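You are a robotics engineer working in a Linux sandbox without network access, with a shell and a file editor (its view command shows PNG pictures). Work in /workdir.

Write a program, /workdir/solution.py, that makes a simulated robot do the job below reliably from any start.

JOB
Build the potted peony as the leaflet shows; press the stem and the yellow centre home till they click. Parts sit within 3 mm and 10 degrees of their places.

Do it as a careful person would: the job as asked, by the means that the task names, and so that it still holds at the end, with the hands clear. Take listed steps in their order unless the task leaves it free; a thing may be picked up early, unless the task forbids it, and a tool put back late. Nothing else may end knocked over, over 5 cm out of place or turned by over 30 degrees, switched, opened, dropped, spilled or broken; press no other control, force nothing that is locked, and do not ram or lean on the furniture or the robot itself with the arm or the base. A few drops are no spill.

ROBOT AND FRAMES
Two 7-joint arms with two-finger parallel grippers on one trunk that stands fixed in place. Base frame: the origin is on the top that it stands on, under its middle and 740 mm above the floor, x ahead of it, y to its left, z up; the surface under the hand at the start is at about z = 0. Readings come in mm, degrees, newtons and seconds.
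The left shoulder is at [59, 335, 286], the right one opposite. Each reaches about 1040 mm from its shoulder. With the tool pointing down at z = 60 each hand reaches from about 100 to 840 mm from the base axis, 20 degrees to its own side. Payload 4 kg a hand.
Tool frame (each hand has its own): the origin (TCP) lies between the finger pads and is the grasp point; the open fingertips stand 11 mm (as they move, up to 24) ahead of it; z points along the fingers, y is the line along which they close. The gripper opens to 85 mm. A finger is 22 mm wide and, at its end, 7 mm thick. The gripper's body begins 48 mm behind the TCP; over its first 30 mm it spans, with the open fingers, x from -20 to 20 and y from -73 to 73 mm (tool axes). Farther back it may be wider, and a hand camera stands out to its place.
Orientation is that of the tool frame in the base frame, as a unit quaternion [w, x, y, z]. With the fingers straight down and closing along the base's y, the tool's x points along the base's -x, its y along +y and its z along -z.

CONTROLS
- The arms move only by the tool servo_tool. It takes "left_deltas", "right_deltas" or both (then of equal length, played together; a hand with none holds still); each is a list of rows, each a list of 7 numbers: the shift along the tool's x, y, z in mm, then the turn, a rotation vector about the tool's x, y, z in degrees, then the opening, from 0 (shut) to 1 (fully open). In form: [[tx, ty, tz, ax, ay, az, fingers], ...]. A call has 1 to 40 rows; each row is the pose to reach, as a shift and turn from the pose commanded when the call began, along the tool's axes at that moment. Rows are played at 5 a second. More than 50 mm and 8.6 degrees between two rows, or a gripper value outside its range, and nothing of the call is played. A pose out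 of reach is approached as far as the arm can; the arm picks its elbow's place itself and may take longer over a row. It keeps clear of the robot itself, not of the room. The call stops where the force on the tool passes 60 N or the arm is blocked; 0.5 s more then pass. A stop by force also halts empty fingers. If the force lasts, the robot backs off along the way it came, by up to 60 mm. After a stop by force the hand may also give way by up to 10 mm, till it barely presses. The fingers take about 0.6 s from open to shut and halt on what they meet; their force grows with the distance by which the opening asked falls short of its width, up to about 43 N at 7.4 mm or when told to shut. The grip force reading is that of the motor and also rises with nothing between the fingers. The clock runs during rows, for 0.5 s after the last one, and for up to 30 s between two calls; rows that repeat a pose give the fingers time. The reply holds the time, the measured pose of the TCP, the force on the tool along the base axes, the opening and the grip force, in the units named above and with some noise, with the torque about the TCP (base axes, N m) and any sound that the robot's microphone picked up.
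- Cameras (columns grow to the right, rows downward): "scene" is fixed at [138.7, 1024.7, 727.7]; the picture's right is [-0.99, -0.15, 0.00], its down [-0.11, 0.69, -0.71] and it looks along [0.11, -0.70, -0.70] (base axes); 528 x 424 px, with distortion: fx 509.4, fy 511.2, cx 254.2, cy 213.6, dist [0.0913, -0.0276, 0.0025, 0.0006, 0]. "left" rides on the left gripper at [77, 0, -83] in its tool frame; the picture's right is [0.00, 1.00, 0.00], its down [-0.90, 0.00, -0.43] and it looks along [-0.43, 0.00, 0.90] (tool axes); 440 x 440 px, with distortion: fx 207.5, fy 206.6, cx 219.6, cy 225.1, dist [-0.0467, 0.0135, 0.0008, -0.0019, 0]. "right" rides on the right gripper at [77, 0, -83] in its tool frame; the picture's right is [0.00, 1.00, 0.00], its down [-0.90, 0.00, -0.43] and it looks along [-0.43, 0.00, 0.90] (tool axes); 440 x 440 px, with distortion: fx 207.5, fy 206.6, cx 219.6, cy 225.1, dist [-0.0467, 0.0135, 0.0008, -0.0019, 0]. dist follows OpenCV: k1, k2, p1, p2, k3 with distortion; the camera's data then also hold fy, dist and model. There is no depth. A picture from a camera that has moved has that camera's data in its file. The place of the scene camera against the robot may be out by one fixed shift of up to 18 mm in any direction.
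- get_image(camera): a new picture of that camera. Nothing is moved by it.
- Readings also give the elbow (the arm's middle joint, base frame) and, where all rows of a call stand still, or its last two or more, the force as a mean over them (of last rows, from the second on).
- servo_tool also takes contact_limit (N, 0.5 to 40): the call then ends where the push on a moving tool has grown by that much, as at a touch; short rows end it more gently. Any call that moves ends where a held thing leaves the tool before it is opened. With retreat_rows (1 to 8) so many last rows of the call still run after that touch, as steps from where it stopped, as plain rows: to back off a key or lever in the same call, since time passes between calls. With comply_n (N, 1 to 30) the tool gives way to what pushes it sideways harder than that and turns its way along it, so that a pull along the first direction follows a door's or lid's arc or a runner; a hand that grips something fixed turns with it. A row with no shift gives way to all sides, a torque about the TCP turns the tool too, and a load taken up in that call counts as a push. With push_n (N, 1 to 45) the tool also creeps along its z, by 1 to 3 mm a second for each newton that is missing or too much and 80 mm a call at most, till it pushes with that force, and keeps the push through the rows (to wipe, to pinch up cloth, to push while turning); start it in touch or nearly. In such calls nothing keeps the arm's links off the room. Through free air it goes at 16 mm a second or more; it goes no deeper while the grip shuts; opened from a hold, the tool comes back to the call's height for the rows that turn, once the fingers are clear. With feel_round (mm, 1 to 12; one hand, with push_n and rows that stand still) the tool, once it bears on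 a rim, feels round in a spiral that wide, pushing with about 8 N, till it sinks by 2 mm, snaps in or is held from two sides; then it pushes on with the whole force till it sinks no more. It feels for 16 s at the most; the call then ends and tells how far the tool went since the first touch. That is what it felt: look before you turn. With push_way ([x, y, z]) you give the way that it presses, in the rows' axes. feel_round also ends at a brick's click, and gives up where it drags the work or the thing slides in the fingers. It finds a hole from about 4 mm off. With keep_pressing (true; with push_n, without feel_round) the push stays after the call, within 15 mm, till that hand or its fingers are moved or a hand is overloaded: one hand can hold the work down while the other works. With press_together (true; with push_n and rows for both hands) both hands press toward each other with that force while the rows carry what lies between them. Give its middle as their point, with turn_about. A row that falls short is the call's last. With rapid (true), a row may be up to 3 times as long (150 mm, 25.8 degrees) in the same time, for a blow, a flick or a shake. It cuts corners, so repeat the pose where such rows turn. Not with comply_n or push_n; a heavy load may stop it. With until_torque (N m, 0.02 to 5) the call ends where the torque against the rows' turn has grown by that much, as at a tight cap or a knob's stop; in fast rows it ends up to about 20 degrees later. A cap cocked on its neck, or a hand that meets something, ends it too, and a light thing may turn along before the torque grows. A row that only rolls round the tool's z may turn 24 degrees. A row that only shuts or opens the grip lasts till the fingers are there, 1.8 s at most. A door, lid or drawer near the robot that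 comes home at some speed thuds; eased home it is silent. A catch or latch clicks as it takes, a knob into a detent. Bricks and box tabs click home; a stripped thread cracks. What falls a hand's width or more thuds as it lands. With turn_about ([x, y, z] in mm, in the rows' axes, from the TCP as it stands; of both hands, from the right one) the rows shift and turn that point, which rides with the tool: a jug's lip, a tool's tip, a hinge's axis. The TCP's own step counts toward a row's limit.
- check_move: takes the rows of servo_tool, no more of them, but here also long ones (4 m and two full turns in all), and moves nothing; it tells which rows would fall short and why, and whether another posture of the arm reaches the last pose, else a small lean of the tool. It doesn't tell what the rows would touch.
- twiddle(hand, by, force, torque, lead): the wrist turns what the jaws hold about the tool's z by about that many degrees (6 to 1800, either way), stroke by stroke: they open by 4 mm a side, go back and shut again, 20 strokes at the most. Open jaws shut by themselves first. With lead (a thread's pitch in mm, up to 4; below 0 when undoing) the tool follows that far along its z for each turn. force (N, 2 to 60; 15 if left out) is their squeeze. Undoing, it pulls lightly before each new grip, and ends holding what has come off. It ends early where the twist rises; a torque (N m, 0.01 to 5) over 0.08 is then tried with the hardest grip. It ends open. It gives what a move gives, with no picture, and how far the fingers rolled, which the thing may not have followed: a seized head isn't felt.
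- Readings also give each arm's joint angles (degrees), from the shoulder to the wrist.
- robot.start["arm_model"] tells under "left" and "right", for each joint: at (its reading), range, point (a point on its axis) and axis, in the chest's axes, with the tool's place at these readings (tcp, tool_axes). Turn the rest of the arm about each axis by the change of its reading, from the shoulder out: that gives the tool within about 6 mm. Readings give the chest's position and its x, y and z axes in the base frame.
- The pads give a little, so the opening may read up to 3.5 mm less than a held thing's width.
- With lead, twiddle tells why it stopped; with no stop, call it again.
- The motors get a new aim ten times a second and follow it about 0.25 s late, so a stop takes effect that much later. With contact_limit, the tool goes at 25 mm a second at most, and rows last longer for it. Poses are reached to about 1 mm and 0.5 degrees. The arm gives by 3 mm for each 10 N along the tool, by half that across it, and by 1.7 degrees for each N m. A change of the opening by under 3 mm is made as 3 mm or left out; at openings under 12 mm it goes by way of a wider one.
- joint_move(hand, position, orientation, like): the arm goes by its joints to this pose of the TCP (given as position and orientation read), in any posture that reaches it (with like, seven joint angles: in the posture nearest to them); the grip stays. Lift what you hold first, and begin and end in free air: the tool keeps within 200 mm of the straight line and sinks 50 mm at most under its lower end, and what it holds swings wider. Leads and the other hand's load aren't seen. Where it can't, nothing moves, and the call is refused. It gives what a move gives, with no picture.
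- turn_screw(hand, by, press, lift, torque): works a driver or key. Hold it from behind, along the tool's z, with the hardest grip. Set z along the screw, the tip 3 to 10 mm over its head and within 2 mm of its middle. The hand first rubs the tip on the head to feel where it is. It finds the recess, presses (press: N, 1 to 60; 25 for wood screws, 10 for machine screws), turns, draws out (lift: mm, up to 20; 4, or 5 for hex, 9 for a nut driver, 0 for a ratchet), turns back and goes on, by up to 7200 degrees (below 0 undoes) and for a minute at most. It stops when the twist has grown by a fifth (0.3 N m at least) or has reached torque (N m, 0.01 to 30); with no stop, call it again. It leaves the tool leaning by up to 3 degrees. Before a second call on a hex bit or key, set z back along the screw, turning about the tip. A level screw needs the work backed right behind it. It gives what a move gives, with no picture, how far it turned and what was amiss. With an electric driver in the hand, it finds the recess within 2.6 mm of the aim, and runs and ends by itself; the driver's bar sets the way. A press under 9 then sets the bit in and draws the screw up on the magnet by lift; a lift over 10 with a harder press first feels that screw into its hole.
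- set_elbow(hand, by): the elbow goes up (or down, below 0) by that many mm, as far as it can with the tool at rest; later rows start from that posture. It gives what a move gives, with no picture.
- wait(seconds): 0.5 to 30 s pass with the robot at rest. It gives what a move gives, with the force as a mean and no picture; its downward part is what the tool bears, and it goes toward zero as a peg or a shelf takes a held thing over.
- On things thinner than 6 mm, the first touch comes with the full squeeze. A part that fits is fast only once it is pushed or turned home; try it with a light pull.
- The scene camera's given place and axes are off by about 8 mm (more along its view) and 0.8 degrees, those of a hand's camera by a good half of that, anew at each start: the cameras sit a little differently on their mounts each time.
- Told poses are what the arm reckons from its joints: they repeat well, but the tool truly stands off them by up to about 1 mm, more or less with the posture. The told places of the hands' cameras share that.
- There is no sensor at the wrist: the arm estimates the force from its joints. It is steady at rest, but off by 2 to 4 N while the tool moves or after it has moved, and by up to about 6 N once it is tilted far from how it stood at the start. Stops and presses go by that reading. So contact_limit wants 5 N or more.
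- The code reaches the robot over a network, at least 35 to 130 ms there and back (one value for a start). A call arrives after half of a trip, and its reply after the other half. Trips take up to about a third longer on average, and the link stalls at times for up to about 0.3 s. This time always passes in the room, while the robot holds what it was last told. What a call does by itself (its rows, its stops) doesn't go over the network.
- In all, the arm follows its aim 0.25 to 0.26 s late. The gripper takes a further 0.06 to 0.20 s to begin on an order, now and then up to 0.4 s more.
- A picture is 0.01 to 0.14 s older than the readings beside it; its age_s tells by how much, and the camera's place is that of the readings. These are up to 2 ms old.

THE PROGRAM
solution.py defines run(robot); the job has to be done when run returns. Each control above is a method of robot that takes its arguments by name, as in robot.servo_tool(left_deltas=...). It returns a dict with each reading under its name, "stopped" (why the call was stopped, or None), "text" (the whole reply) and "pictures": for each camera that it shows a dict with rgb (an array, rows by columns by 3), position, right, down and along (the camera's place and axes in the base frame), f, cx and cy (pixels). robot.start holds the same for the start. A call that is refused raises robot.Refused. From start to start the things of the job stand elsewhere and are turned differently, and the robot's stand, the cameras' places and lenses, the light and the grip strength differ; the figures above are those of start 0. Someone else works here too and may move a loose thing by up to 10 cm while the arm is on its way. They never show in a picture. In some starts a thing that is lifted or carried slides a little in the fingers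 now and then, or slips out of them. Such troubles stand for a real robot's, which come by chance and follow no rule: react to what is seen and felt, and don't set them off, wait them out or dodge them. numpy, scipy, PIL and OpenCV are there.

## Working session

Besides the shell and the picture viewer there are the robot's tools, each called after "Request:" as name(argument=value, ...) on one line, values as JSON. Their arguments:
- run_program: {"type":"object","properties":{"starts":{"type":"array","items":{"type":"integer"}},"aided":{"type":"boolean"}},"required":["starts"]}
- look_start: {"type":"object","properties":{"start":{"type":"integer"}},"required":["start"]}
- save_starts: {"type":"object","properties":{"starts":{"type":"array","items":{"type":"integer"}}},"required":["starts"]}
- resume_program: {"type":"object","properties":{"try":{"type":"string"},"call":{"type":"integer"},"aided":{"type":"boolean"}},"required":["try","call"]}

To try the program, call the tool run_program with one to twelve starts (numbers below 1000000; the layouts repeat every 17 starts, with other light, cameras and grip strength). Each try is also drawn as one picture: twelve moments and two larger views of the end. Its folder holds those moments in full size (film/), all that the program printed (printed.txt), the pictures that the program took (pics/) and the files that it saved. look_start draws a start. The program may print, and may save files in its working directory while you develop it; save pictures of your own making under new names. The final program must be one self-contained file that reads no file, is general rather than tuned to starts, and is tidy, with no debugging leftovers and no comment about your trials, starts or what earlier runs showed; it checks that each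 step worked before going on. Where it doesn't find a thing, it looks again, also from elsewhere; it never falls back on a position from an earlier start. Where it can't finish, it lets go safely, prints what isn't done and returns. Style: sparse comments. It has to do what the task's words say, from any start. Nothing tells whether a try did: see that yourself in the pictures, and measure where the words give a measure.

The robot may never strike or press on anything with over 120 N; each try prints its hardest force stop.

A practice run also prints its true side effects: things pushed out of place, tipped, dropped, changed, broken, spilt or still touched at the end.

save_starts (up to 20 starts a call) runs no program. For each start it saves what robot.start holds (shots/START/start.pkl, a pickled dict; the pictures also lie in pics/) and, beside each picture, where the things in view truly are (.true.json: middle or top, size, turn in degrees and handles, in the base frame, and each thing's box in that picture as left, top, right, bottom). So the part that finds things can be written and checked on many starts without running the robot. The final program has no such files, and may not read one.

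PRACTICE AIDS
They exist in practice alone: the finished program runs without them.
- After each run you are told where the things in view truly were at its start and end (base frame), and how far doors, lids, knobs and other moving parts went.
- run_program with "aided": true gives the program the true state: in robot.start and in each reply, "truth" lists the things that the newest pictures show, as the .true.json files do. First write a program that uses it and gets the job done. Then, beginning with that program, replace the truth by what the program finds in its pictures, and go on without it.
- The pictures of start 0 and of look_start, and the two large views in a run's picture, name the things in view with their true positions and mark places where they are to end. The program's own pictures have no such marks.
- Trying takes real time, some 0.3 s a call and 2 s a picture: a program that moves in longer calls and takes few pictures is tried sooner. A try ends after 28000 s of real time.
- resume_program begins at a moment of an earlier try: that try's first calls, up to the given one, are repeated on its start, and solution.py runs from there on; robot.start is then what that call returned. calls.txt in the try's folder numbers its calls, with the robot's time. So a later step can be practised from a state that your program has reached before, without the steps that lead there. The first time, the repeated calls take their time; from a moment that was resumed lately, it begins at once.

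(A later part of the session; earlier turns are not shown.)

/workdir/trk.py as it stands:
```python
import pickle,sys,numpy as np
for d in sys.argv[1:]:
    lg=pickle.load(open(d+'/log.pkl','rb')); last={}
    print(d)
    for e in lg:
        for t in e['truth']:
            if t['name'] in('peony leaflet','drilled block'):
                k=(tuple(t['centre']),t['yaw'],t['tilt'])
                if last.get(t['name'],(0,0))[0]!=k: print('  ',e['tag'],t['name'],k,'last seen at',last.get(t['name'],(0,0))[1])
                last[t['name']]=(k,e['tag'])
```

Request:
run_program(starts=[4,7,9,10,11,12,13,14,15,16], aided=true)

```text
start 4: the program ran to its end; ended at 400 s after 359 calls; force stops 0; side effects: none; picture: runs/011_start4/film.png
truly, at the start (base frame, mm): mossy clay pot middle [340.0, 199.0, 41.0], turned -91.0 degrees; large leaf ring middle [441.0, 616.0, 11.0], turned -173.0 degrees; green stem sleeve middle [193.0, 484.0, 15.0], turned -36.0 degrees; small leaf ring middle [183.0, 56.0, 11.0], turned 73.0 degrees; green calyx middle [294.0, 493.0, 15.0], turned 81.0 degrees; large petal ring middle [526.0, 66.0, 13.0], turned 77.0 degrees; medium petal ring middle [280.0, 372.0, 14.0], turned 51.0 degrees; small petal ring middle [280.0, 612.0, 14.0], turned -50.0 degrees; tiny petal ring middle [162.0, 602.0, 12.0], turned 25.0 degrees; flower stem middle [498.0, 398.0, 104.0], turned -83.0 degrees; yellow flower centre middle [399.0, 403.0, 13.0], turned 3.0 degrees; teal succulent middle [350.0, -97.0, 25.0], turned -16.0 degrees; red berry cluster middle [428.0, -97.0, 26.0], turned 58.0 degrees; teal succulent middle [272.0, -97.0, 25.0], turned -90.0 degrees; drilled block middle [498.0, 398.0, 17.0], turned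 -83.0 degrees; peony leaflet middle [644.0, 370.0, 133.0], turned -90.0 degrees
truly, at the end (base frame, mm): mossy clay pot middle [340.0, 199.0, 41.0], turned -91.0 degrees; large leaf ring middle [340.0, 199.0, 105.0], turned 134.0 degrees; small leaf ring middle [338.0, 202.0, 157.0], turned 125.0 degrees; large petal ring middle [340.0, 197.0, 211.0], turned -66.0 degrees; medium petal ring middle [340.0, 199.0, 222.0], turned 24.0 degrees; small petal ring middle [340.0, 199.0, 232.0], turned -113.0 degrees; tiny petal ring middle [340.0, 199.0, 240.0], turned -58.0 degrees; yellow flower centre middle [340.0, 199.0, 253.0], turned -64.0 degrees; drilled board middle [350.0, -645.0, 9.0], turned -90.0 degrees; drilled block middle [498.0, 398.0, 17.0], turned -83.0 degrees; teal succulent middle [350.0, -97.0, 25.0], turned -16.0 degrees; peony leaflet middle [644.0, 370.0, 133.0], turned -90.0 degrees; teal succulent middle [272.0, -97.0, 25.0], turned -90.0 degrees; red berry cluster middle [428.0, -97.0, 26.0], turned 58.0 degrees; wreath ring middle [385.0, -391.0, 13.0], turned -90.0 degrees

start 7: the program ran to its end; ended at 116 s after 100 calls; force stops 0; side effects: none; picture: runs/011_start7/film.png
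truly, at the start (base frame, mm): mossy clay pot middle [451.0, 118.0, 41.0], turned -128.0 degrees; large leaf ring middle [431.0, 386.0, 11.0], turned -98.0 degrees; green stem sleeve middle [481.0, 12.0, 15.0], turned 64.0 degrees; small leaf ring middle [118.0, -202.0, 11.0], turned -75.0 degrees; green calyx middle [307.0, 453.0, 15.0], turned -179.0 degrees; large petal ring middle [434.0, -89.0, 13.0], turned 177.0 degrees; medium petal ring middle [295.0, -47.0, 14.0], turned -6.0 degrees; small petal ring middle [125.0, 89.0, 14.0], turned -176.0 degrees; tiny petal ring middle [240.0, 119.0, 12.0], turned -77.0 degrees; flower stem middle [261.0, 273.0, 104.0], turned -126.0 degrees; yellow flower centre middle [52.0, 171.0, 13.0], turned -83.0 degrees; peony leaflet middle [648.0, 124.0, 133.0], turned -90.0 degrees; drilled block middle [261.0, 273.0, 17.0], turned -126.0 degrees
truly, at the end (base frame, mm): mossy clay pot middle [451.0, 118.0, 41.0], turned -128.0 degrees; large leaf ring middle [451.0, 118.0, 105.0], turned -103.0 degrees; green stem sleeve middle [481.0, 12.0, 15.0], turned 64.0 degrees; small leaf ring middle [118.0, -202.0, 11.0], turned -75.0 degrees; green calyx middle [307.0, 453.0, 15.0], turned -179.0 degrees; large petal ring middle [434.0, -89.0, 13.0], turned 177.0 degrees; medium petal ring middle [295.0, -47.0, 14.0], turned -6.0 degrees; small petal ring middle [125.0, 89.0, 14.0], turned -176.0 degrees; tiny petal ring middle [240.0, 119.0, 12.0], turned -77.0 degrees; flower stem middle [451.0, 118.0, 152.0], turned -138.0 degrees; yellow flower centre middle [52.0, 171.0, 13.0], turned -83.0 degrees; peony leaflet middle [648.0, 124.0, 133.0], turned -90.0 degrees; drilled block middle [261.0, 273.0, 17.0], turned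 -126.0 degrees; pine cone middle [272.0, -423.0, 30.0], turned -53.0 degrees; wreath ring middle [385.0, -641.0, 13.0], turned -90.0 degrees; cream rose middle [350.0, -423.0, 26.0], turned 21.0 degrees

start 9: the program ran to its end; ended at 414 s after 373 calls; force stops 0; side effects: none; picture: runs/011_start9/film.png
truly, at the start (base frame, mm): mossy clay pot middle [397.0, 246.0, 41.0], turned 46.0 degrees; large leaf ring middle [440.0, 536.0, 11.0], turned -169.0 degrees; green stem sleeve middle [391.0, -7.0, 15.0], turned -95.0 degrees; small leaf ring middle [230.0, -65.0, 11.0], turned 110.0 degrees; green calyx middle [229.0, 481.0, 15.0], turned -37.0 degrees; large petal ring middle [463.0, 81.0, 13.0], turned -84.0 degrees; medium petal ring middle [168.0, 90.0, 14.0], turned -127.0 degrees; small petal ring middle [114.0, 508.0, 14.0], turned -112.0 degrees; tiny petal ring middle [257.0, 315.0, 12.0], turned -74.0 degrees; flower stem middle [358.0, 397.0, 104.0], turned -99.0 degrees; yellow flower centre middle [257.0, 203.0, 13.0], turned 39.0 degrees; teal succulent middle [350.0, -197.0, 25.0], turned -16.0 degrees; red berry cluster middle [428.0, -197.0, 26.0], turned 58.0 degrees; teal succulent middle [272.0, -197.0, 25.0], turned -90.0 degrees; peony leaflet middle [644.0, 270.0, 133.0], turned -90.0 degrees; drilled board middle [350.0, -235.0, 9.0], turned -90.0 degrees
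truly, at the end (base frame, mm): mossy clay pot middle [398.0, 245.0, 41.0], turned 47.0 degrees; large leaf ring middle [398.0, 244.0, 105.0], turned 156.0 degrees; small leaf ring middle [394.0, 245.0, 157.0], turned 171.0 degrees; large petal ring middle [399.0, 246.0, 211.0], turned 43.0 degrees; medium petal ring middle [397.0, 245.0, 222.0], turned -56.0 degrees; small petal ring middle [397.0, 244.0, 232.0], turned -170.0 degrees; tiny petal ring middle [398.0, 244.0, 240.0], turned -68.0 degrees; yellow flower centre middle [398.0, 245.0, 253.0], turned -140.0 degrees; peony leaflet middle [644.0, 270.0, 133.0], turned -90.0 degrees; drilled block middle [358.0, 397.0, 17.0], turned -99.0 degrees; wreath ring middle [385.0, -491.0, 13.0], turned -90.0 degrees; drilled board middle [350.0, -745.0, 9.0], turned -90.0 degrees

start 10: the program ran to its end; ended at 352 s after 315 calls; force stops 1, the hardest at 123 N; side effects: py petals is still touched; picture: runs/011_start10/film.png
truly, at the start (base frame, mm): mossy clay pot middle [316.0, 320.0, 41.0], turned 83.0 degrees; large leaf ring middle [431.0, 636.0, 11.0], turned -103.0 degrees; green stem sleeve middle [183.0, 561.0, 15.0], turned 145.0 degrees; small leaf ring middle [191.0, 182.0, 11.0], turned -74.0 degrees; green calyx middle [264.0, 585.0, 15.0], turned -7.0 degrees; large petal ring middle [474.0, 57.0, 13.0], turned -91.0 degrees; medium petal ring middle [472.0, 287.0, 14.0], turned 69.0 degrees; small petal ring middle [173.0, 677.0, 14.0], turned 88.0 degrees; tiny petal ring middle [297.0, 442.0, 12.0], turned -164.0 degrees; flower stem middle [388.0, 494.0, 104.0], turned -76.0 degrees; yellow flower centre middle [209.0, 311.0, 13.0], turned -23.0 degrees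; drilled block middle [388.0, 494.0, 17.0], turned -76.0 degrees; teal succulent middle [350.0, -97.0, 25.0], turned -16.0 degrees; red berry cluster middle [428.0, -97.0, 26.0], turned 58.0 degrees; teal succulent middle [272.0, -97.0, 25.0], turned -90.0 degrees; cream rose middle [350.0, -173.0, 26.0], turned 21.0 degrees
truly, at the end (base frame, mm): mossy clay pot middle [320.0, 321.0, 42.0], turned 76.0 degrees; large leaf ring middle [322.0, 318.0, 106.0], turned -155.0 degrees; small leaf ring middle [326.0, 317.0, 158.0], turned -4.0 degrees; green calyx middle [263.0, 586.0, 15.0], turned -3.0 degrees; large petal ring middle [322.0, 317.0, 184.0], turned 149.0 degrees; medium petal ring middle [324.0, 316.0, 195.0], turned -157.0 degrees; small petal ring middle [324.0, 316.0, 205.0], turned 28.0 degrees; tiny petal ring middle [323.0, 316.0, 213.0], turned 180.0 degrees; flower stem middle [322.0, 318.0, 153.0], turned -115.0 degrees; yellow flower centre middle [209.0, 311.0, 13.0], turned -23.0 degrees; drilled block middle [388.0, 494.0, 17.0], turned -76.0 degrees; drilled board middle [350.0, -645.0, 9.0], turned -90.0 degrees; peony leaflet middle [644.0, 370.0, 133.0], turned -90.0 degrees; wreath ring middle [385.0, -391.0, 13.0], turned -90.0 degrees

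start 11: the program ran to its end; ended at 463 s after 379 calls; force stops 0; side effects: none; picture: runs/011_start11/film.png
truly, at the start (base frame, mm): mossy clay pot middle [381.0, 360.0, 41.0], turned -160.0 degrees; large leaf ring middle [377.0, 645.0, 11.0], turned 159.0 degrees; green stem sleeve middle [133.0, 256.0, 15.0], turned 7.0 degrees; small leaf ring middle [265.0, 30.0, 11.0], turned 99.0 degrees; green calyx middle [187.0, 538.0, 15.0], turned 106.0 degrees; large petal ring middle [476.0, 35.0, 13.0], turned 178.0 degrees; medium petal ring middle [401.0, 177.0, 14.0], turned -3.0 degrees; small petal ring middle [79.0, 619.0, 14.0], turned -139.0 degrees; tiny petal ring middle [248.0, 290.0, 12.0], turned 172.0 degrees; flower stem middle [301.0, 502.0, 104.0], turned -85.0 degrees; yellow flower centre middle [509.0, 251.0, 13.0], turned 13.0 degrees; teal succulent middle [350.0, -97.0, 25.0], turned -16.0 degrees; red berry cluster middle [428.0, -97.0, 26.0], turned 58.0 degrees; teal succulent middle [272.0, -97.0, 25.0], turned -90.0 degrees; drilled board middle [350.0, -135.0, 9.0], turned -90.0 degrees; cream rose middle [350.0, -173.0, 26.0], turned 21.0 degrees
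truly, at the end (base frame, mm): mossy clay pot middle [380.0, 359.0, 41.0], turned -160.0 degrees; large leaf ring middle [380.0, 359.0, 105.0], turned 133.0 degrees; green stem sleeve middle [380.0, 358.0, 131.0], turned 141.0 degrees; small leaf ring middle [377.0, 358.0, 157.0], turned -174.0 degrees; green calyx middle [380.0, 358.0, 183.0], turned 73.0 degrees; large petal ring middle [381.0, 360.0, 211.0], turned 80.0 degrees; medium petal ring middle [380.0, 358.0, 222.0], turned 128.0 degrees; small petal ring middle [380.0, 358.0, 232.0], turned 143.0 degrees; tiny petal ring middle [380.0, 357.0, 240.0], turned -70.0 degrees; yellow flower centre middle [380.0, 359.0, 253.0], turned -121.0 degrees; drilled block middle [301.0, 502.0, 17.0], turned -85.0 degrees; peony leaflet middle [639.0, 343.0, 133.0], turned -90.0 degrees; drilled board middle [350.0, -645.0, 9.0], turned -90.0 degrees; wreath ring middle [385.0, -391.0, 13.0], turned -90.0 degrees

start 12: the program ran to its end; ended at 448 s after 377 calls; force stops 0; side effects: none; picture: runs/011_start12/film.png
truly, at the start (base frame, mm): mossy clay pot middle [345.0, 251.0, 41.0], turned 180.0 degrees; large leaf ring middle [401.0, 505.0, 11.0], turned -112.0 degrees; green stem sleeve middle [347.0, 148.0, 15.0], turned -140.0 degrees; small leaf ring middle [266.0, -72.0, 11.0], turned -8.0 degrees; green calyx middle [294.0, 352.0, 15.0], turned -101.0 degrees; large petal ring middle [450.0, 15.0, 13.0], turned 172.0 degrees; medium petal ring middle [222.0, 105.0, 14.0], turned 92.0 degrees; small petal ring middle [169.0, 459.0, 14.0], turned -34.0 degrees; tiny petal ring middle [214.0, 235.0, 12.0], turned 14.0 degrees; flower stem middle [478.0, 327.0, 104.0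], turned -118.0 degrees; yellow flower centre middle [464.0, 172.0, 13.0], turned -157.0 degrees; peony leaflet middle [638.0, 289.0, 133.0], turned -90.0 degrees; drilled block middle [478.0, 327.0, 17.0], turned -118.0 degrees; red berry cluster middle [428.0, -197.0, 26.0], turned 58.0 degrees; teal succulent middle [350.0, -197.0, 25.0], turned -16.0 degrees; teal succulent middle [272.0, -197.0, 25.0], turned -90.0 degrees
truly, at the end (base frame, mm): mossy clay pot middle [347.0, 251.0, 41.0], turned 179.0 degrees; large leaf ring middle [347.0, 251.0, 105.0], turned -133.0 degrees; green stem sleeve middle [347.0, 251.0, 131.0], turned -35.0 degrees; small leaf ring middle [348.0, 254.0, 157.0], turned 68.0 degrees; green calyx middle [347.0, 251.0, 183.0], turned -111.0 degrees; large petal ring middle [347.0, 253.0, 211.0], turned 78.0 degrees; medium petal ring middle [347.0, 251.0, 222.0], turned -109.0 degrees; small petal ring middle [347.0, 251.0, 232.0], turned -55.0 degrees; tiny petal ring middle [346.0, 251.0, 240.0], turned 131.0 degrees; yellow flower centre middle [347.0, 251.0, 253.0], turned -45.0 degrees; drilled block middle [478.0, 326.0, 17.0], turned -118.0 degrees; peony leaflet middle [638.0, 289.0, 133.0], turned -90.0 degrees; wreath ring middle [385.0, -491.0, 13.0], turned -90.0 degrees; drilled board middle [350.0, -745.0, 9.0], turned -90.0 degrees

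start 13: the program ran to its end; ended at 414 s after 372 calls; force stops 0; side effects: none; picture: runs/011_start13/film.png
truly, at the start (base frame, mm): mossy clay pot middle [360.0, 351.0, 41.0], turned 106.0 degrees; large leaf ring middle [434.0, 638.0, 11.0], turned -78.0 degrees; green stem sleeve middle [217.0, 341.0, 15.0], turned -101.0 degrees; small leaf ring middle [117.0, 97.0, 11.0], turned 78.0 degrees; green calyx middle [471.0, 389.0, 15.0], turned 2.0 degrees; large petal ring middle [496.0, 53.0, 13.0], turned -127.0 degrees; medium petal ring middle [318.0, 201.0, 14.0], turned 156.0 degrees; small petal ring middle [153.0, 544.0, 14.0], turned -167.0 degrees; tiny petal ring middle [498.0, 296.0, 12.0], turned -92.0 degrees; flower stem middle [379.0, 491.0, 104.0], turned -106.0 degrees; yellow flower centre middle [278.0, 474.0, 13.0], turned -90.0 degrees; teal succulent middle [350.0, -97.0, 25.0], turned -16.0 degrees; red berry cluster middle [428.0, -97.0, 26.0], turned 58.0 degrees; teal succulent middle [272.0, -97.0, 25.0], turned -90.0 degrees; drilled block middle [379.0, 491.0, 17.0], turned -106.0 degrees; cream rose middle [350.0, -173.0, 26.0], turned 21.0 degrees
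truly, at the end (base frame, mm): mossy clay pot middle [359.0, 351.0, 41.0], turned 105.0 degrees; large leaf ring middle [359.0, 350.0, 105.0], turned -108.0 degrees; green stem sleeve middle [359.0, 350.0, 131.0], turned -108.0 degrees; small leaf ring middle [357.0, 353.0, 157.0], turned 140.0 degrees; green calyx middle [359.0, 350.0, 183.0], turned 14.0 degrees; large petal ring middle [359.0, 352.0, 211.0], turned 119.0 degrees; medium petal ring middle [359.0, 350.0, 222.0], turned -41.0 degrees; small petal ring middle [360.0, 351.0, 232.0], turned 141.0 degrees; tiny petal ring middle [360.0, 351.0, 240.0], turned 48.0 degrees; flower stem middle [359.0, 351.0, 152.0], turned -130.0 degrees; yellow flower centre middle [235.0, 540.0, 13.0], turned -86.0 degrees; drilled block middle [379.0, 491.0, 17.0], turned -106.0 degrees; peony leaflet middle [645.0, 398.0, 133.0], turned -91.0 degrees; drilled board middle [350.0, -645.0, 9.0], turned -90.0 degrees; wreath ring middle [385.0, -391.0, 13.0], turned -90.0 degrees

start 14: the program ran to its end; ended at 390 s after 370 calls; force stops 0; side effects: none; picture: runs/011_start14/film.png
truly, at the start (base frame, mm): mossy clay pot middle [263.0, 217.0, 41.0], turned -75.0 degrees; large leaf ring middle [371.0, 498.0, 11.0], turned -17.0 degrees; green stem sleeve middle [196.0, 317.0, 15.0], turned 72.0 degrees; small leaf ring middle [417.0, 56.0, 11.0], turned 90.0 degrees; green calyx middle [64.0, 169.0, 15.0], turned -93.0 degrees; large petal ring middle [235.0, -69.0, 13.0], turned -156.0 degrees; medium petal ring middle [155.0, 74.0, 14.0], turned 87.0 degrees; tiny petal ring middle [228.0, 566.0, 12.0], turned -7.0 degrees; flower stem middle [405.0, 322.0, 104.0], turned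 -92.0 degrees; yellow flower centre middle [125.0, 252.0, 13.0], turned -27.0 degrees; drilled block middle [405.0, 322.0, 17.0], turned -92.0 degrees; peony leaflet middle [594.0, 220.0, 133.0], turned -90.0 degrees; red berry cluster middle [378.0, -247.0, 26.0], turned 58.0 degrees; teal succulent middle [300.0, -247.0, 25.0], turned -16.0 degrees
truly, at the end (base frame, mm): mossy clay pot middle [263.0, 217.0, 41.0], turned -75.0 degrees; large leaf ring middle [321.0, 372.0, 11.0], turned 2.0 degrees; green stem sleeve middle [263.0, 216.0, 109.0], turned 88.0 degrees; small leaf ring middle [265.0, 220.0, 135.0], turned 60.0 degrees; green calyx middle [264.0, 217.0, 161.0], turned -2.0 degrees; large petal ring middle [262.0, 215.0, 189.0], turned -116.0 degrees; medium petal ring middle [264.0, 217.0, 200.0], turned 146.0 degrees; small petal ring middle [264.0, 217.0, 210.0], turned -112.0 degrees; tiny petal ring middle [264.0, 216.0, 218.0], turned -93.0 degrees; flower stem middle [263.0, 217.0, 152.0], turned -121.0 degrees; yellow flower centre middle [263.0, 217.0, 253.0], turned 86.0 degrees; drilled block middle [405.0, 322.0, 17.0], turned -92.0 degrees; wreath ring middle [335.0, -541.0, 13.0], turned -90.0 degrees; peony leaflet middle [594.0, 220.0, 133.0], turned -90.0 degrees; drilled board middle [300.0, -795.0, 9.0], turned -90.0 degrees; pine cone middle [222.0, -323.0, 30.0], turned -53.0 degrees

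start 15: the program ran to its end; ended at 381 s after 369 calls; force stops 0; side effects: none; picture: runs/011_start15/film.png
truly, at the start (base frame, mm): mossy clay pot middle [263.0, 247.0, 41.0], turned 89.0 degrees; large leaf ring middle [439.0, 416.0, 11.0], turned 179.0 degrees; green stem sleeve middle [416.0, 307.0, 15.0], turned 7.0 degrees; small leaf ring middle [254.0, -3.0, 11.0], turned 21.0 degrees; green calyx middle [155.0, 358.0, 15.0], turned -13.0 degrees; large petal ring middle [380.0, -164.0, 13.0], turned 73.0 degrees; medium petal ring middle [443.0, -12.0, 14.0], turned 160.0 degrees; small petal ring middle [283.0, 380.0, 14.0], turned 67.0 degrees; tiny petal ring middle [127.0, 163.0, 12.0], turned 163.0 degrees; flower stem middle [427.0, 195.0, 104.0], turned -106.0 degrees; yellow flower centre middle [395.0, 116.0, 13.0], turned 67.0 degrees; drilled block middle [427.0, 195.0, 17.0], turned -106.0 degrees; peony leaflet middle [644.0, 170.0, 133.0], turned -90.0 degrees; teal succulent middle [350.0, -297.0, 25.0], turned -16.0 degrees; red berry cluster middle [428.0, -297.0, 26.0], turned 58.0 degrees
truly, at the end (base frame, mm): mossy clay pot middle [263.0, 247.0, 41.0], turned 89.0 degrees; large leaf ring middle [263.0, 247.0, 105.0], turned 144.0 degrees; green stem sleeve middle [264.0, 247.0, 131.0], turned -2.0 degrees; small leaf ring middle [265.0, 250.0, 157.0], turned 70.0 degrees; large petal ring middle [264.0, 249.0, 211.0], turned 102.0 degrees; medium petal ring middle [263.0, 247.0, 222.0], turned 152.0 degrees; small petal ring middle [263.0, 247.0, 232.0], turned 47.0 degrees; tiny petal ring middle [263.0, 246.0, 240.0], turned -109.0 degrees; yellow flower centre middle [263.0, 247.0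, 253.0], turned -162.0 degrees; drilled block middle [427.0, 195.0, 17.0], turned -106.0 degrees; wreath ring middle [385.0, -591.0, 13.0], turned -90.0 degrees; pine cone middle [272.0, -373.0, 30.0], turned -53.0 degrees; cream rose middle [350.0, -373.0, 26.0], turned 21.0 degrees; peony leaflet middle [644.0, 170.0, 133.0], turned -90.0 degrees

start 16: the program ran to its end; ended at 406 s after 370 calls; force stops 0; side effects: none; picture: runs/011_start16/film.png
truly, at the start (base frame, mm): mossy clay pot middle [404.0, 399.0, 41.0], turned 159.0 degrees; large leaf ring middle [380.0, 663.0, 11.0], turned -108.0 degrees; green stem sleeve middle [367.0, 521.0, 15.0], turned -164.0 degrees; small leaf ring middle [150.0, 197.0, 11.0], turned 12.0 degrees; green calyx middle [45.0, 563.0, 15.0], turned -26.0 degrees; large petal ring middle [423.0, 241.0, 13.0], turned -179.0 degrees; medium petal ring middle [196.0, 335.0, 14.0], turned -14.0 degrees; small petal ring middle [134.0, 704.0, 14.0], turned 131.0 degrees; tiny petal ring middle [240.0, 631.0, 12.0], turned -176.0 degrees; flower stem middle [216.0, 477.0, 104.0], turned -71.0 degrees; yellow flower centre middle [289.0, 451.0, 13.0], turned -62.0 degrees; red berry cluster middle [378.0, -47.0, 26.0], turned 58.0 degrees; teal succulent middle [300.0, -47.0, 25.0], turned -16.0 degrees; teal succulent middle [378.0, -123.0, 25.0], turned 95.0 degrees; cream rose middle [300.0, -123.0, 26.0], turned 21.0 degrees; drilled board middle [300.0, -85.0, 9.0], turned -90.0 degrees
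truly, at the end (base frame, mm): mossy clay pot middle [404.0, 399.0, 41.0], turned 159.0 degrees; large leaf ring middle [404.0, 400.0, 105.0], turned -127.0 degrees; green stem sleeve middle [404.0, 399.0, 131.0], turned -175.0 degrees; small leaf ring middle [401.0, 402.0, 157.0], turned 132.0 degrees; green calyx middle [404.0, 400.0, 183.0], turned -98.0 degrees; large petal ring middle [405.0, 398.0, 211.0], turned -27.0 degrees; medium petal ring middle [404.0, 399.0, 222.0], turned 93.0 degrees; small petal ring middle [404.0, 400.0, 232.0], turned 68.0 degrees; tiny petal ring middle [403.0, 400.0, 240.0], turned 141.0 degrees; yellow flower centre middle [404.0, 399.0, 253.0], turned -112.0 degrees; peony leaflet middle [598.0, 403.0, 133.0], turned -90.0 degrees; drilled board middle [300.0, -595.0, 9.0], turned -90.0 degrees; drilled block middle [216.0, 477.0, 17.0], turned -71.0 degrees; square post middle [264.0, -832.0, 11.0], turned -90.0 degrees
```

```bash
cd /workdir; for d in runs/011*; do echo == $d; grep -E '!!|LOST|lost|MOVED|TROUBLE|not seen' $d/log.txt | grep -v 'snap' | cut -c1-230; done; python3 trk.py runs/011* | grep -v 'seen at 0'
```

```text
== runs/011_start10
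   !! t 95.1 [318.1, 327.5, 281.2] 22.8 None ['heard: thud']
   !! t 184.5 [262.1, 587.1, 86.0] 0.0 stopped in row 3 (left hand): the held thing left the tool; the commanded pose is now the measured one []
184 LOST: p [262.1 587.1  86. ] F [-0.9 -1.2 -1.9] op 0.0 q [-70  37   1 110 -23  58 -24]  
   lost {'name': 'green calyx', 'centre': [263.0, 586.0, 15.0], 'size': [52.0, 45.0, 30.0], 'yaw': -3.0, 'tilt': 0, 'foot_top_z': [0.0, 30.0]}
   !! t 351.7 [232.3, 363.4, 143.8] 32.8 stopped in row 4 (left hand): the force on the tool passed its limit at 123 N (the readings are from after the stop); the commanded pose is now the measured one []
TROUBLE stopped on the way: stopped in row 4 (left hand): the force on the tool passed its limit at 123 N (the readings are from after the stop); the commanded pose is now the measured one
== runs/011_start11
== runs/011_start12
== runs/011_start13
389 LOST: p [274.6 481.1  72. ] F [-1.1 -0.8 -2. ] op 0.0 q [-62  33   1 128 -35  44 -21]  
   lost {'name': 'yellow flower centre', 'centre': [235.0, 540.0, 13.0], 'size': [24.0, 24.0, 26.0], 'yaw': -86.0, 'tilt': 0, 'foot_top_z': [0.0, 27.0]}
== runs/011_start14
   !! t 96.5 [298.0, 248.0, 350.7] 22.9 None ['heard: thud, thud']
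== runs/011_start15
== runs/011_start16
== runs/011_start4
== runs/011_start7
TROUBLE stopped on the way: fell short
== runs/011_start9
runs/011_start10
runs/011_start11
runs/011_start12
   stem_lift drilled block ((478.0, 326.0, 17.0), -118.0, 0) last seen at stem_grip
runs/011_start13
runs/011_start14
runs/011_start15
runs/011_start16
runs/011_start4
runs/011_start7
runs/011_start9
```

```bash
cd /workdir && ls && ls runs && cat src/a_base.py && cat src/b_arm.py
```

```text
dump.py
dump2.py
e1.py
e2.py
e3.py
e4.py
e5.py
kin.py
lib0.py
lib1.py
mont.py
pics
runs
shots
solution.py
src
start0
stat1.py
t.py
trk.py
v
002_start4
003_start7
004_start7
005_start9
006_start9
007_start9
008_start9
009_start3
010_start0
010_start1
010_start2
010_start5
010_start6
010_start8
011_start10
011_start11
011_start12
011_start13
011_start14
011_start15
011_start16
011_start4
011_start7
011_start9
"""Builds the potted peony with the left arm and its hand camera."""
import cv2
import numpy as np
from scipy import ndimage
from scipy.optimize import least_squares
from scipy.spatial.transform import Rotation

UP = np.array([0., 0., 1.])
CAMERA_AT = np.array([77., 0., -83.])
CAMERA_PITCH = 25.4


def turn(axis, degrees):
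    c, s = np.cos(np.radians(degrees)), np.sin(np.radians(degrees))
    if axis == 'z':
        return np.array([[c, -s, 0], [s, c, 0], [0, 0, 1]])
    return np.array([[c, 0, s], [0, 1, 0], [-s, 0, c]])


def tool(heading, tilt=0.):
    """Fingers down, their tips swung toward the heading by tilt; the camera trails."""
    return turn('z', heading) @ turn('y', 180 - tilt)


def level(heading):
    return turn('z', heading)[:, 0]


def bearing(v):
    return np.degrees(np.arctan2(v[1], v[0]))


def wrap(angle, middle=0.):
    return (angle - middle + 180) % 360 - 180 + middle


def at(xy, z):
    return np.array([xy[0], xy[1], z], float)


def apart(a, b):
    return float(np.hypot(a[0] - b[0], a[1] - b[1]))


def finger_tip(opening):
    """How far the fingertips stand ahead of the TCP."""
    return float(np.interp(opening, [0, 17, 35, 55, 70, 85], [23.8, 23.5, 22.3, 19.5, 16., 11.]))


class Trouble(Exception):
    """A step did not work; it may be tried again."""


def hand_spheres(opening):
    """The hand without its fingertips, as rows of x, y, z and radius in the tool frame."""
    half = opening / 2
    rows = [[0, 0, -100, 42], [0, 0, -140, 45], [0, 0, -190, 48], [0, 0, -250, 48], [0, 0, -310, 52],
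            [83, 0, -95, 21], [58, 0, -112, 14], [-46, 0, -108, 24], [60, 28, -148, 22], [60, -28, -148, 22]]
    for side in (-1, 1):
        rows += [[0, side * (half + 6), -5, 13], [0, side * (half * .8 + 22), -32, 18],
                 [0, side * (half * .3 + 42), -62, 20], [0, side * 18, -65, 22]]
    return np.array(rows, float)


class Arm:
    """Motion of one arm. Obstacles are upright cylinders: rows of x, y, radius and top."""

    def __init__(self, robot, hand):
        self.robot, self.hand, self.reply = robot, hand, robot.start
        model = robot.start['arm_model'][hand]
        points = np.array(model['point']) + robot.start['chest position']
        self.shoulder = np.array([points[0, 0], points[0, 1], points[1, 2]])
        tcp = np.array(model['tcp']) + robot.start['chest position']
        self.links = [np.linalg.norm(a - b) for a, b in
                      ((points[1], points[3]), (points[3], points[5]), (points[5], tcp))]
        self.limits = np.array(model['range'], float)
        self.asked = 85.
        self.heard = ''

    def read(self, name):
        return np.array(self.reply[f'{self.hand}_{name}'], float)

    @property
    def p(self):
        return self.read('position')

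    @property
    def R(self):
        return Rotation.from_quat(np.roll(self.read('orientation'), -1)).as_matrix()

    @property
    def opening(self):
        return float(self.read('opening'))

    def note(self, reply):
        self.reply = reply
        self.heard += ' '.join(line for line in reply['text'].split('\n') if line.startswith('heard'))
        return reply['stopped']

    def rows(self, rows, **options):
        rows = [[*map(float, row), self.asked / 85] for row in rows]
        return self.note(self.robot.servo_tool(**{self.hand + '_deltas': rows}, **options))

    def play(self, poses, **options):
        """Goes through poses given in the base frame; returns why it stopped, if it did."""
        while poses:
            p0, R0 = self.p, self.R
            rows = []
            for p, R in poses[:40]:
                swing = Rotation.from_matrix(R0.T @ R).as_rotvec(degrees=True)
                if rows and np.linalg.norm(swing) > 120:
                    break
                rows.append([*R0.T @ (p - p0), *swing])
            poses = poses[len(rows):]
            stopped = self.rows(rows, **options)
            if stopped:
                return stopped
            if poses and np.linalg.norm(poses[0][0] - self.p) > 48:
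                return 'fell short'
        return None

    def move(self, p, R=None, step=35., **options):
        p0, R0 = self.p, self.R
        swing = Rotation.from_matrix(R0.T @ (R0 if R is None else R)).as_rotvec()
        n = int(np.ceil(max(1, np.linalg.norm(p - p0) / step, np.degrees(np.linalg.norm(swing)) / 7.5)))
        return self.play([(p0 + (p - p0) * k / n, R0 @ Rotation.from_rotvec(swing * k / n).as_matrix())
                          for k in range(1, n + 1)], **options)

    def settle(self, p, R, within=.3):
        for _ in range(4):
            off = np.degrees(Rotation.from_matrix(self.R.T @ R).magnitude())
            if np.linalg.norm(self.p - p) < within and off < .3:
                return
            self.move(p, R)
        if np.linalg.norm(self.p - p) > 3:
            raise Trouble('the arm falls short')

    def grip(self, opening):
        self.asked = float(np.clip(opening, 0, 85))
        self.rows([[0] * 6] * 2)

    def posture(self, p, R):
        """Joint angles with the elbow upright, and how many degrees they keep from their limits."""
        upper, fore, hand = self.links
        wrist = p - hand * R[:, 2] - self.shoulder
        span = np.linalg.norm(wrist)
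        cosine = (span ** 2 - upper ** 2 - fore ** 2) / (2 * upper * fore)
        if abs(cosine) > 1:
            return None, -90.
        bend = np.arccos(cosine)
        lean = np.arccos(wrist[2] / span) - np.arctan2(fore * np.sin(bend), upper + fore * np.cos(bend))
        M = (turn('z', bearing(wrist)) @ turn('y', np.degrees(lean + bend))).T @ R
        q = np.degrees([0, lean, 0, bend, np.arctan2(M[1, 2], M[0, 2]), np.arccos(np.clip(M[2, 2], -1, 1)),
                        np.arctan2(-M[2, 1], M[2, 0])])
        q[0] = -bearing(wrist)
        room = np.minimum(q - self.limits[:, 0], self.limits[:, 1] - q)
        room[3] = min(2.5 * (self.limits[3, 1] - q[3]), q[3] - 20)
        room[5] = min(room[5], 2 * q[5] - 10)
        room[[0, 4, 6]] -= 15
        return q, float(room.min())

    def polar(self, p, R):
        azimuth = bearing(p - self.shoulder)
        heading = bearing(R[:, 1]) - 90
        return np.array([apart(p, self.shoulder), azimuth, p[2], wrap(heading - azimuth, -180),
                         np.degrees(np.arctan2(-R[2, 0], -R[2, 2]))])

    def pose(self, polar):
        radius, azimuth, z, heading, tilt = polar
        return at(self.shoulder + radius * level(azimuth), z), tool(azimuth + heading, tilt)

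    def body(self, p, R, load=None):
        spheres = hand_spheres(self.asked)
        tips = [[0, side * (self.asked / 2 + 4), finger_tip(self.asked) - 9, 14] for side in (-1, 1)]
        spheres = np.vstack([spheres, tips] + ([] if load is None else [load]))
        return spheres[:, :3] @ R.T + p, spheres[:, 3]

    def lift_needed(self, p, R, obstacles, load, margin=18.):
        centres, radii = self.body(p, R, load)
        gaps = np.hypot(centres[:, None, 0] - obstacles[:, 0], centres[:, None, 1] - obstacles[:, 1]) - obstacles[:, 2]
        reach = radii[:, None] + margin
        need = obstacles[:, 3] + np.sqrt(np.maximum(reach ** 2 - np.maximum(gaps, 0) ** 2, 0)) - centres[:, None, 2]
        lift = max(np.where(gaps < reach, need, -1e3).max(), (radii + 25 - centres[:, 2]).max())
        wrist = p - self.links[2] * R[:, 2] - self.shoulder
        return max(lift, np.sqrt(max(262 ** 2 - wrist[0] ** 2 - wrist[1] ** 2, 0)) - wrist[2]
                   if np.hypot(*wrist[:2]) < 262 else -1e3)

    def travel(self, p, R, obstacles, load=None, step=40.):
        """Swings round the shoulder to a pose, rising over whatever is in the way."""
        a, b = self.polar(self.p, self.R), self.polar(p, R)
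        d = b - a
        n = int(np.ceil(max(1, np.hypot(d[0], np.radians(d[1]) * max(a[0], b[0])) / (step / 2),
                            np.hypot(d[1] + d[3], d[4]) / 4)))
        path = a + d * np.linspace(0, 1, n + 1)[:, None]
        floor = np.array([c[2] + self.lift_needed(*self.pose(c), obstacles, load) for c in path])
        floor[0], floor[-1] = a[2], b[2]
        floor = np.maximum(floor, min(a[2], b[2]))
        path[:, 2] = np.minimum(np.maximum.accumulate(floor), np.maximum.accumulate(floor[::-1])[::-1])
        corners = [a]
        for c, e in zip(path, path[1:]):
            z = max(c[2], e[2])
            corners += [np.r_[c[:2], z, c[3:]], np.r_[e[:2], z, e[3:]]]
        corners = np.array(corners + [b])
        e = np.diff(corners, axis=0)
        lengths = np.maximum(np.sqrt(e[:, 0] ** 2 + (np.radians(e[:, 1]) * corners[1:, 0]) ** 2 + e[:, 2] ** 2) / step,
                             np.hypot(e[:, 1] + e[:, 3], e[:, 4]) / 7.5)
        run = np.r_[0, np.cumsum(lengths + 1e-9)]
        marks = np.linspace(0, run[-1], int(np.ceil(run[-1])) + 1)[1:]
        stopped = self.play([self.pose([np.interp(m, run, column) for column in corners.T]) for m in marks])
        if stopped:
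            raise Trouble('stopped on the way: ' + stopped)

    def right_elbow(self):
        """Undoes the elbow's drift; the empty hand has to be in free air."""
        p, R = self.p, self.R
        q, room = self.posture(p, R)
        if room > 0 and abs(self.read('joint angles')[2]) > 20:
            try:
                self.note(self.robot.joint_move(hand=self.hand, position=p.tolist(), like=q.tolist(),
                                                orientation=self.read('orientation').tolist()))
            except self.robot.Refused:
                pass

    def clearance(self, p, R, obstacles, opening):
        spheres = hand_spheres(opening)
        centres = spheres[:, :3] @ R.T + p
        gaps = np.hypot(centres[:, None, 0] - obstacles[:, 0], centres[:, None, 1] - obstacles[:, 1]) - obstacles[:, 2]
        over = centres[:, None, 2] - obstacles[:, 3]
        distance = np.where((gaps < 0) & (over < 0), np.maximum(gaps, over),
                            np.hypot(np.maximum(gaps, 0), np.maximum(over, 0)))
        return float((distance - spheres[:, 3:]).min())
```

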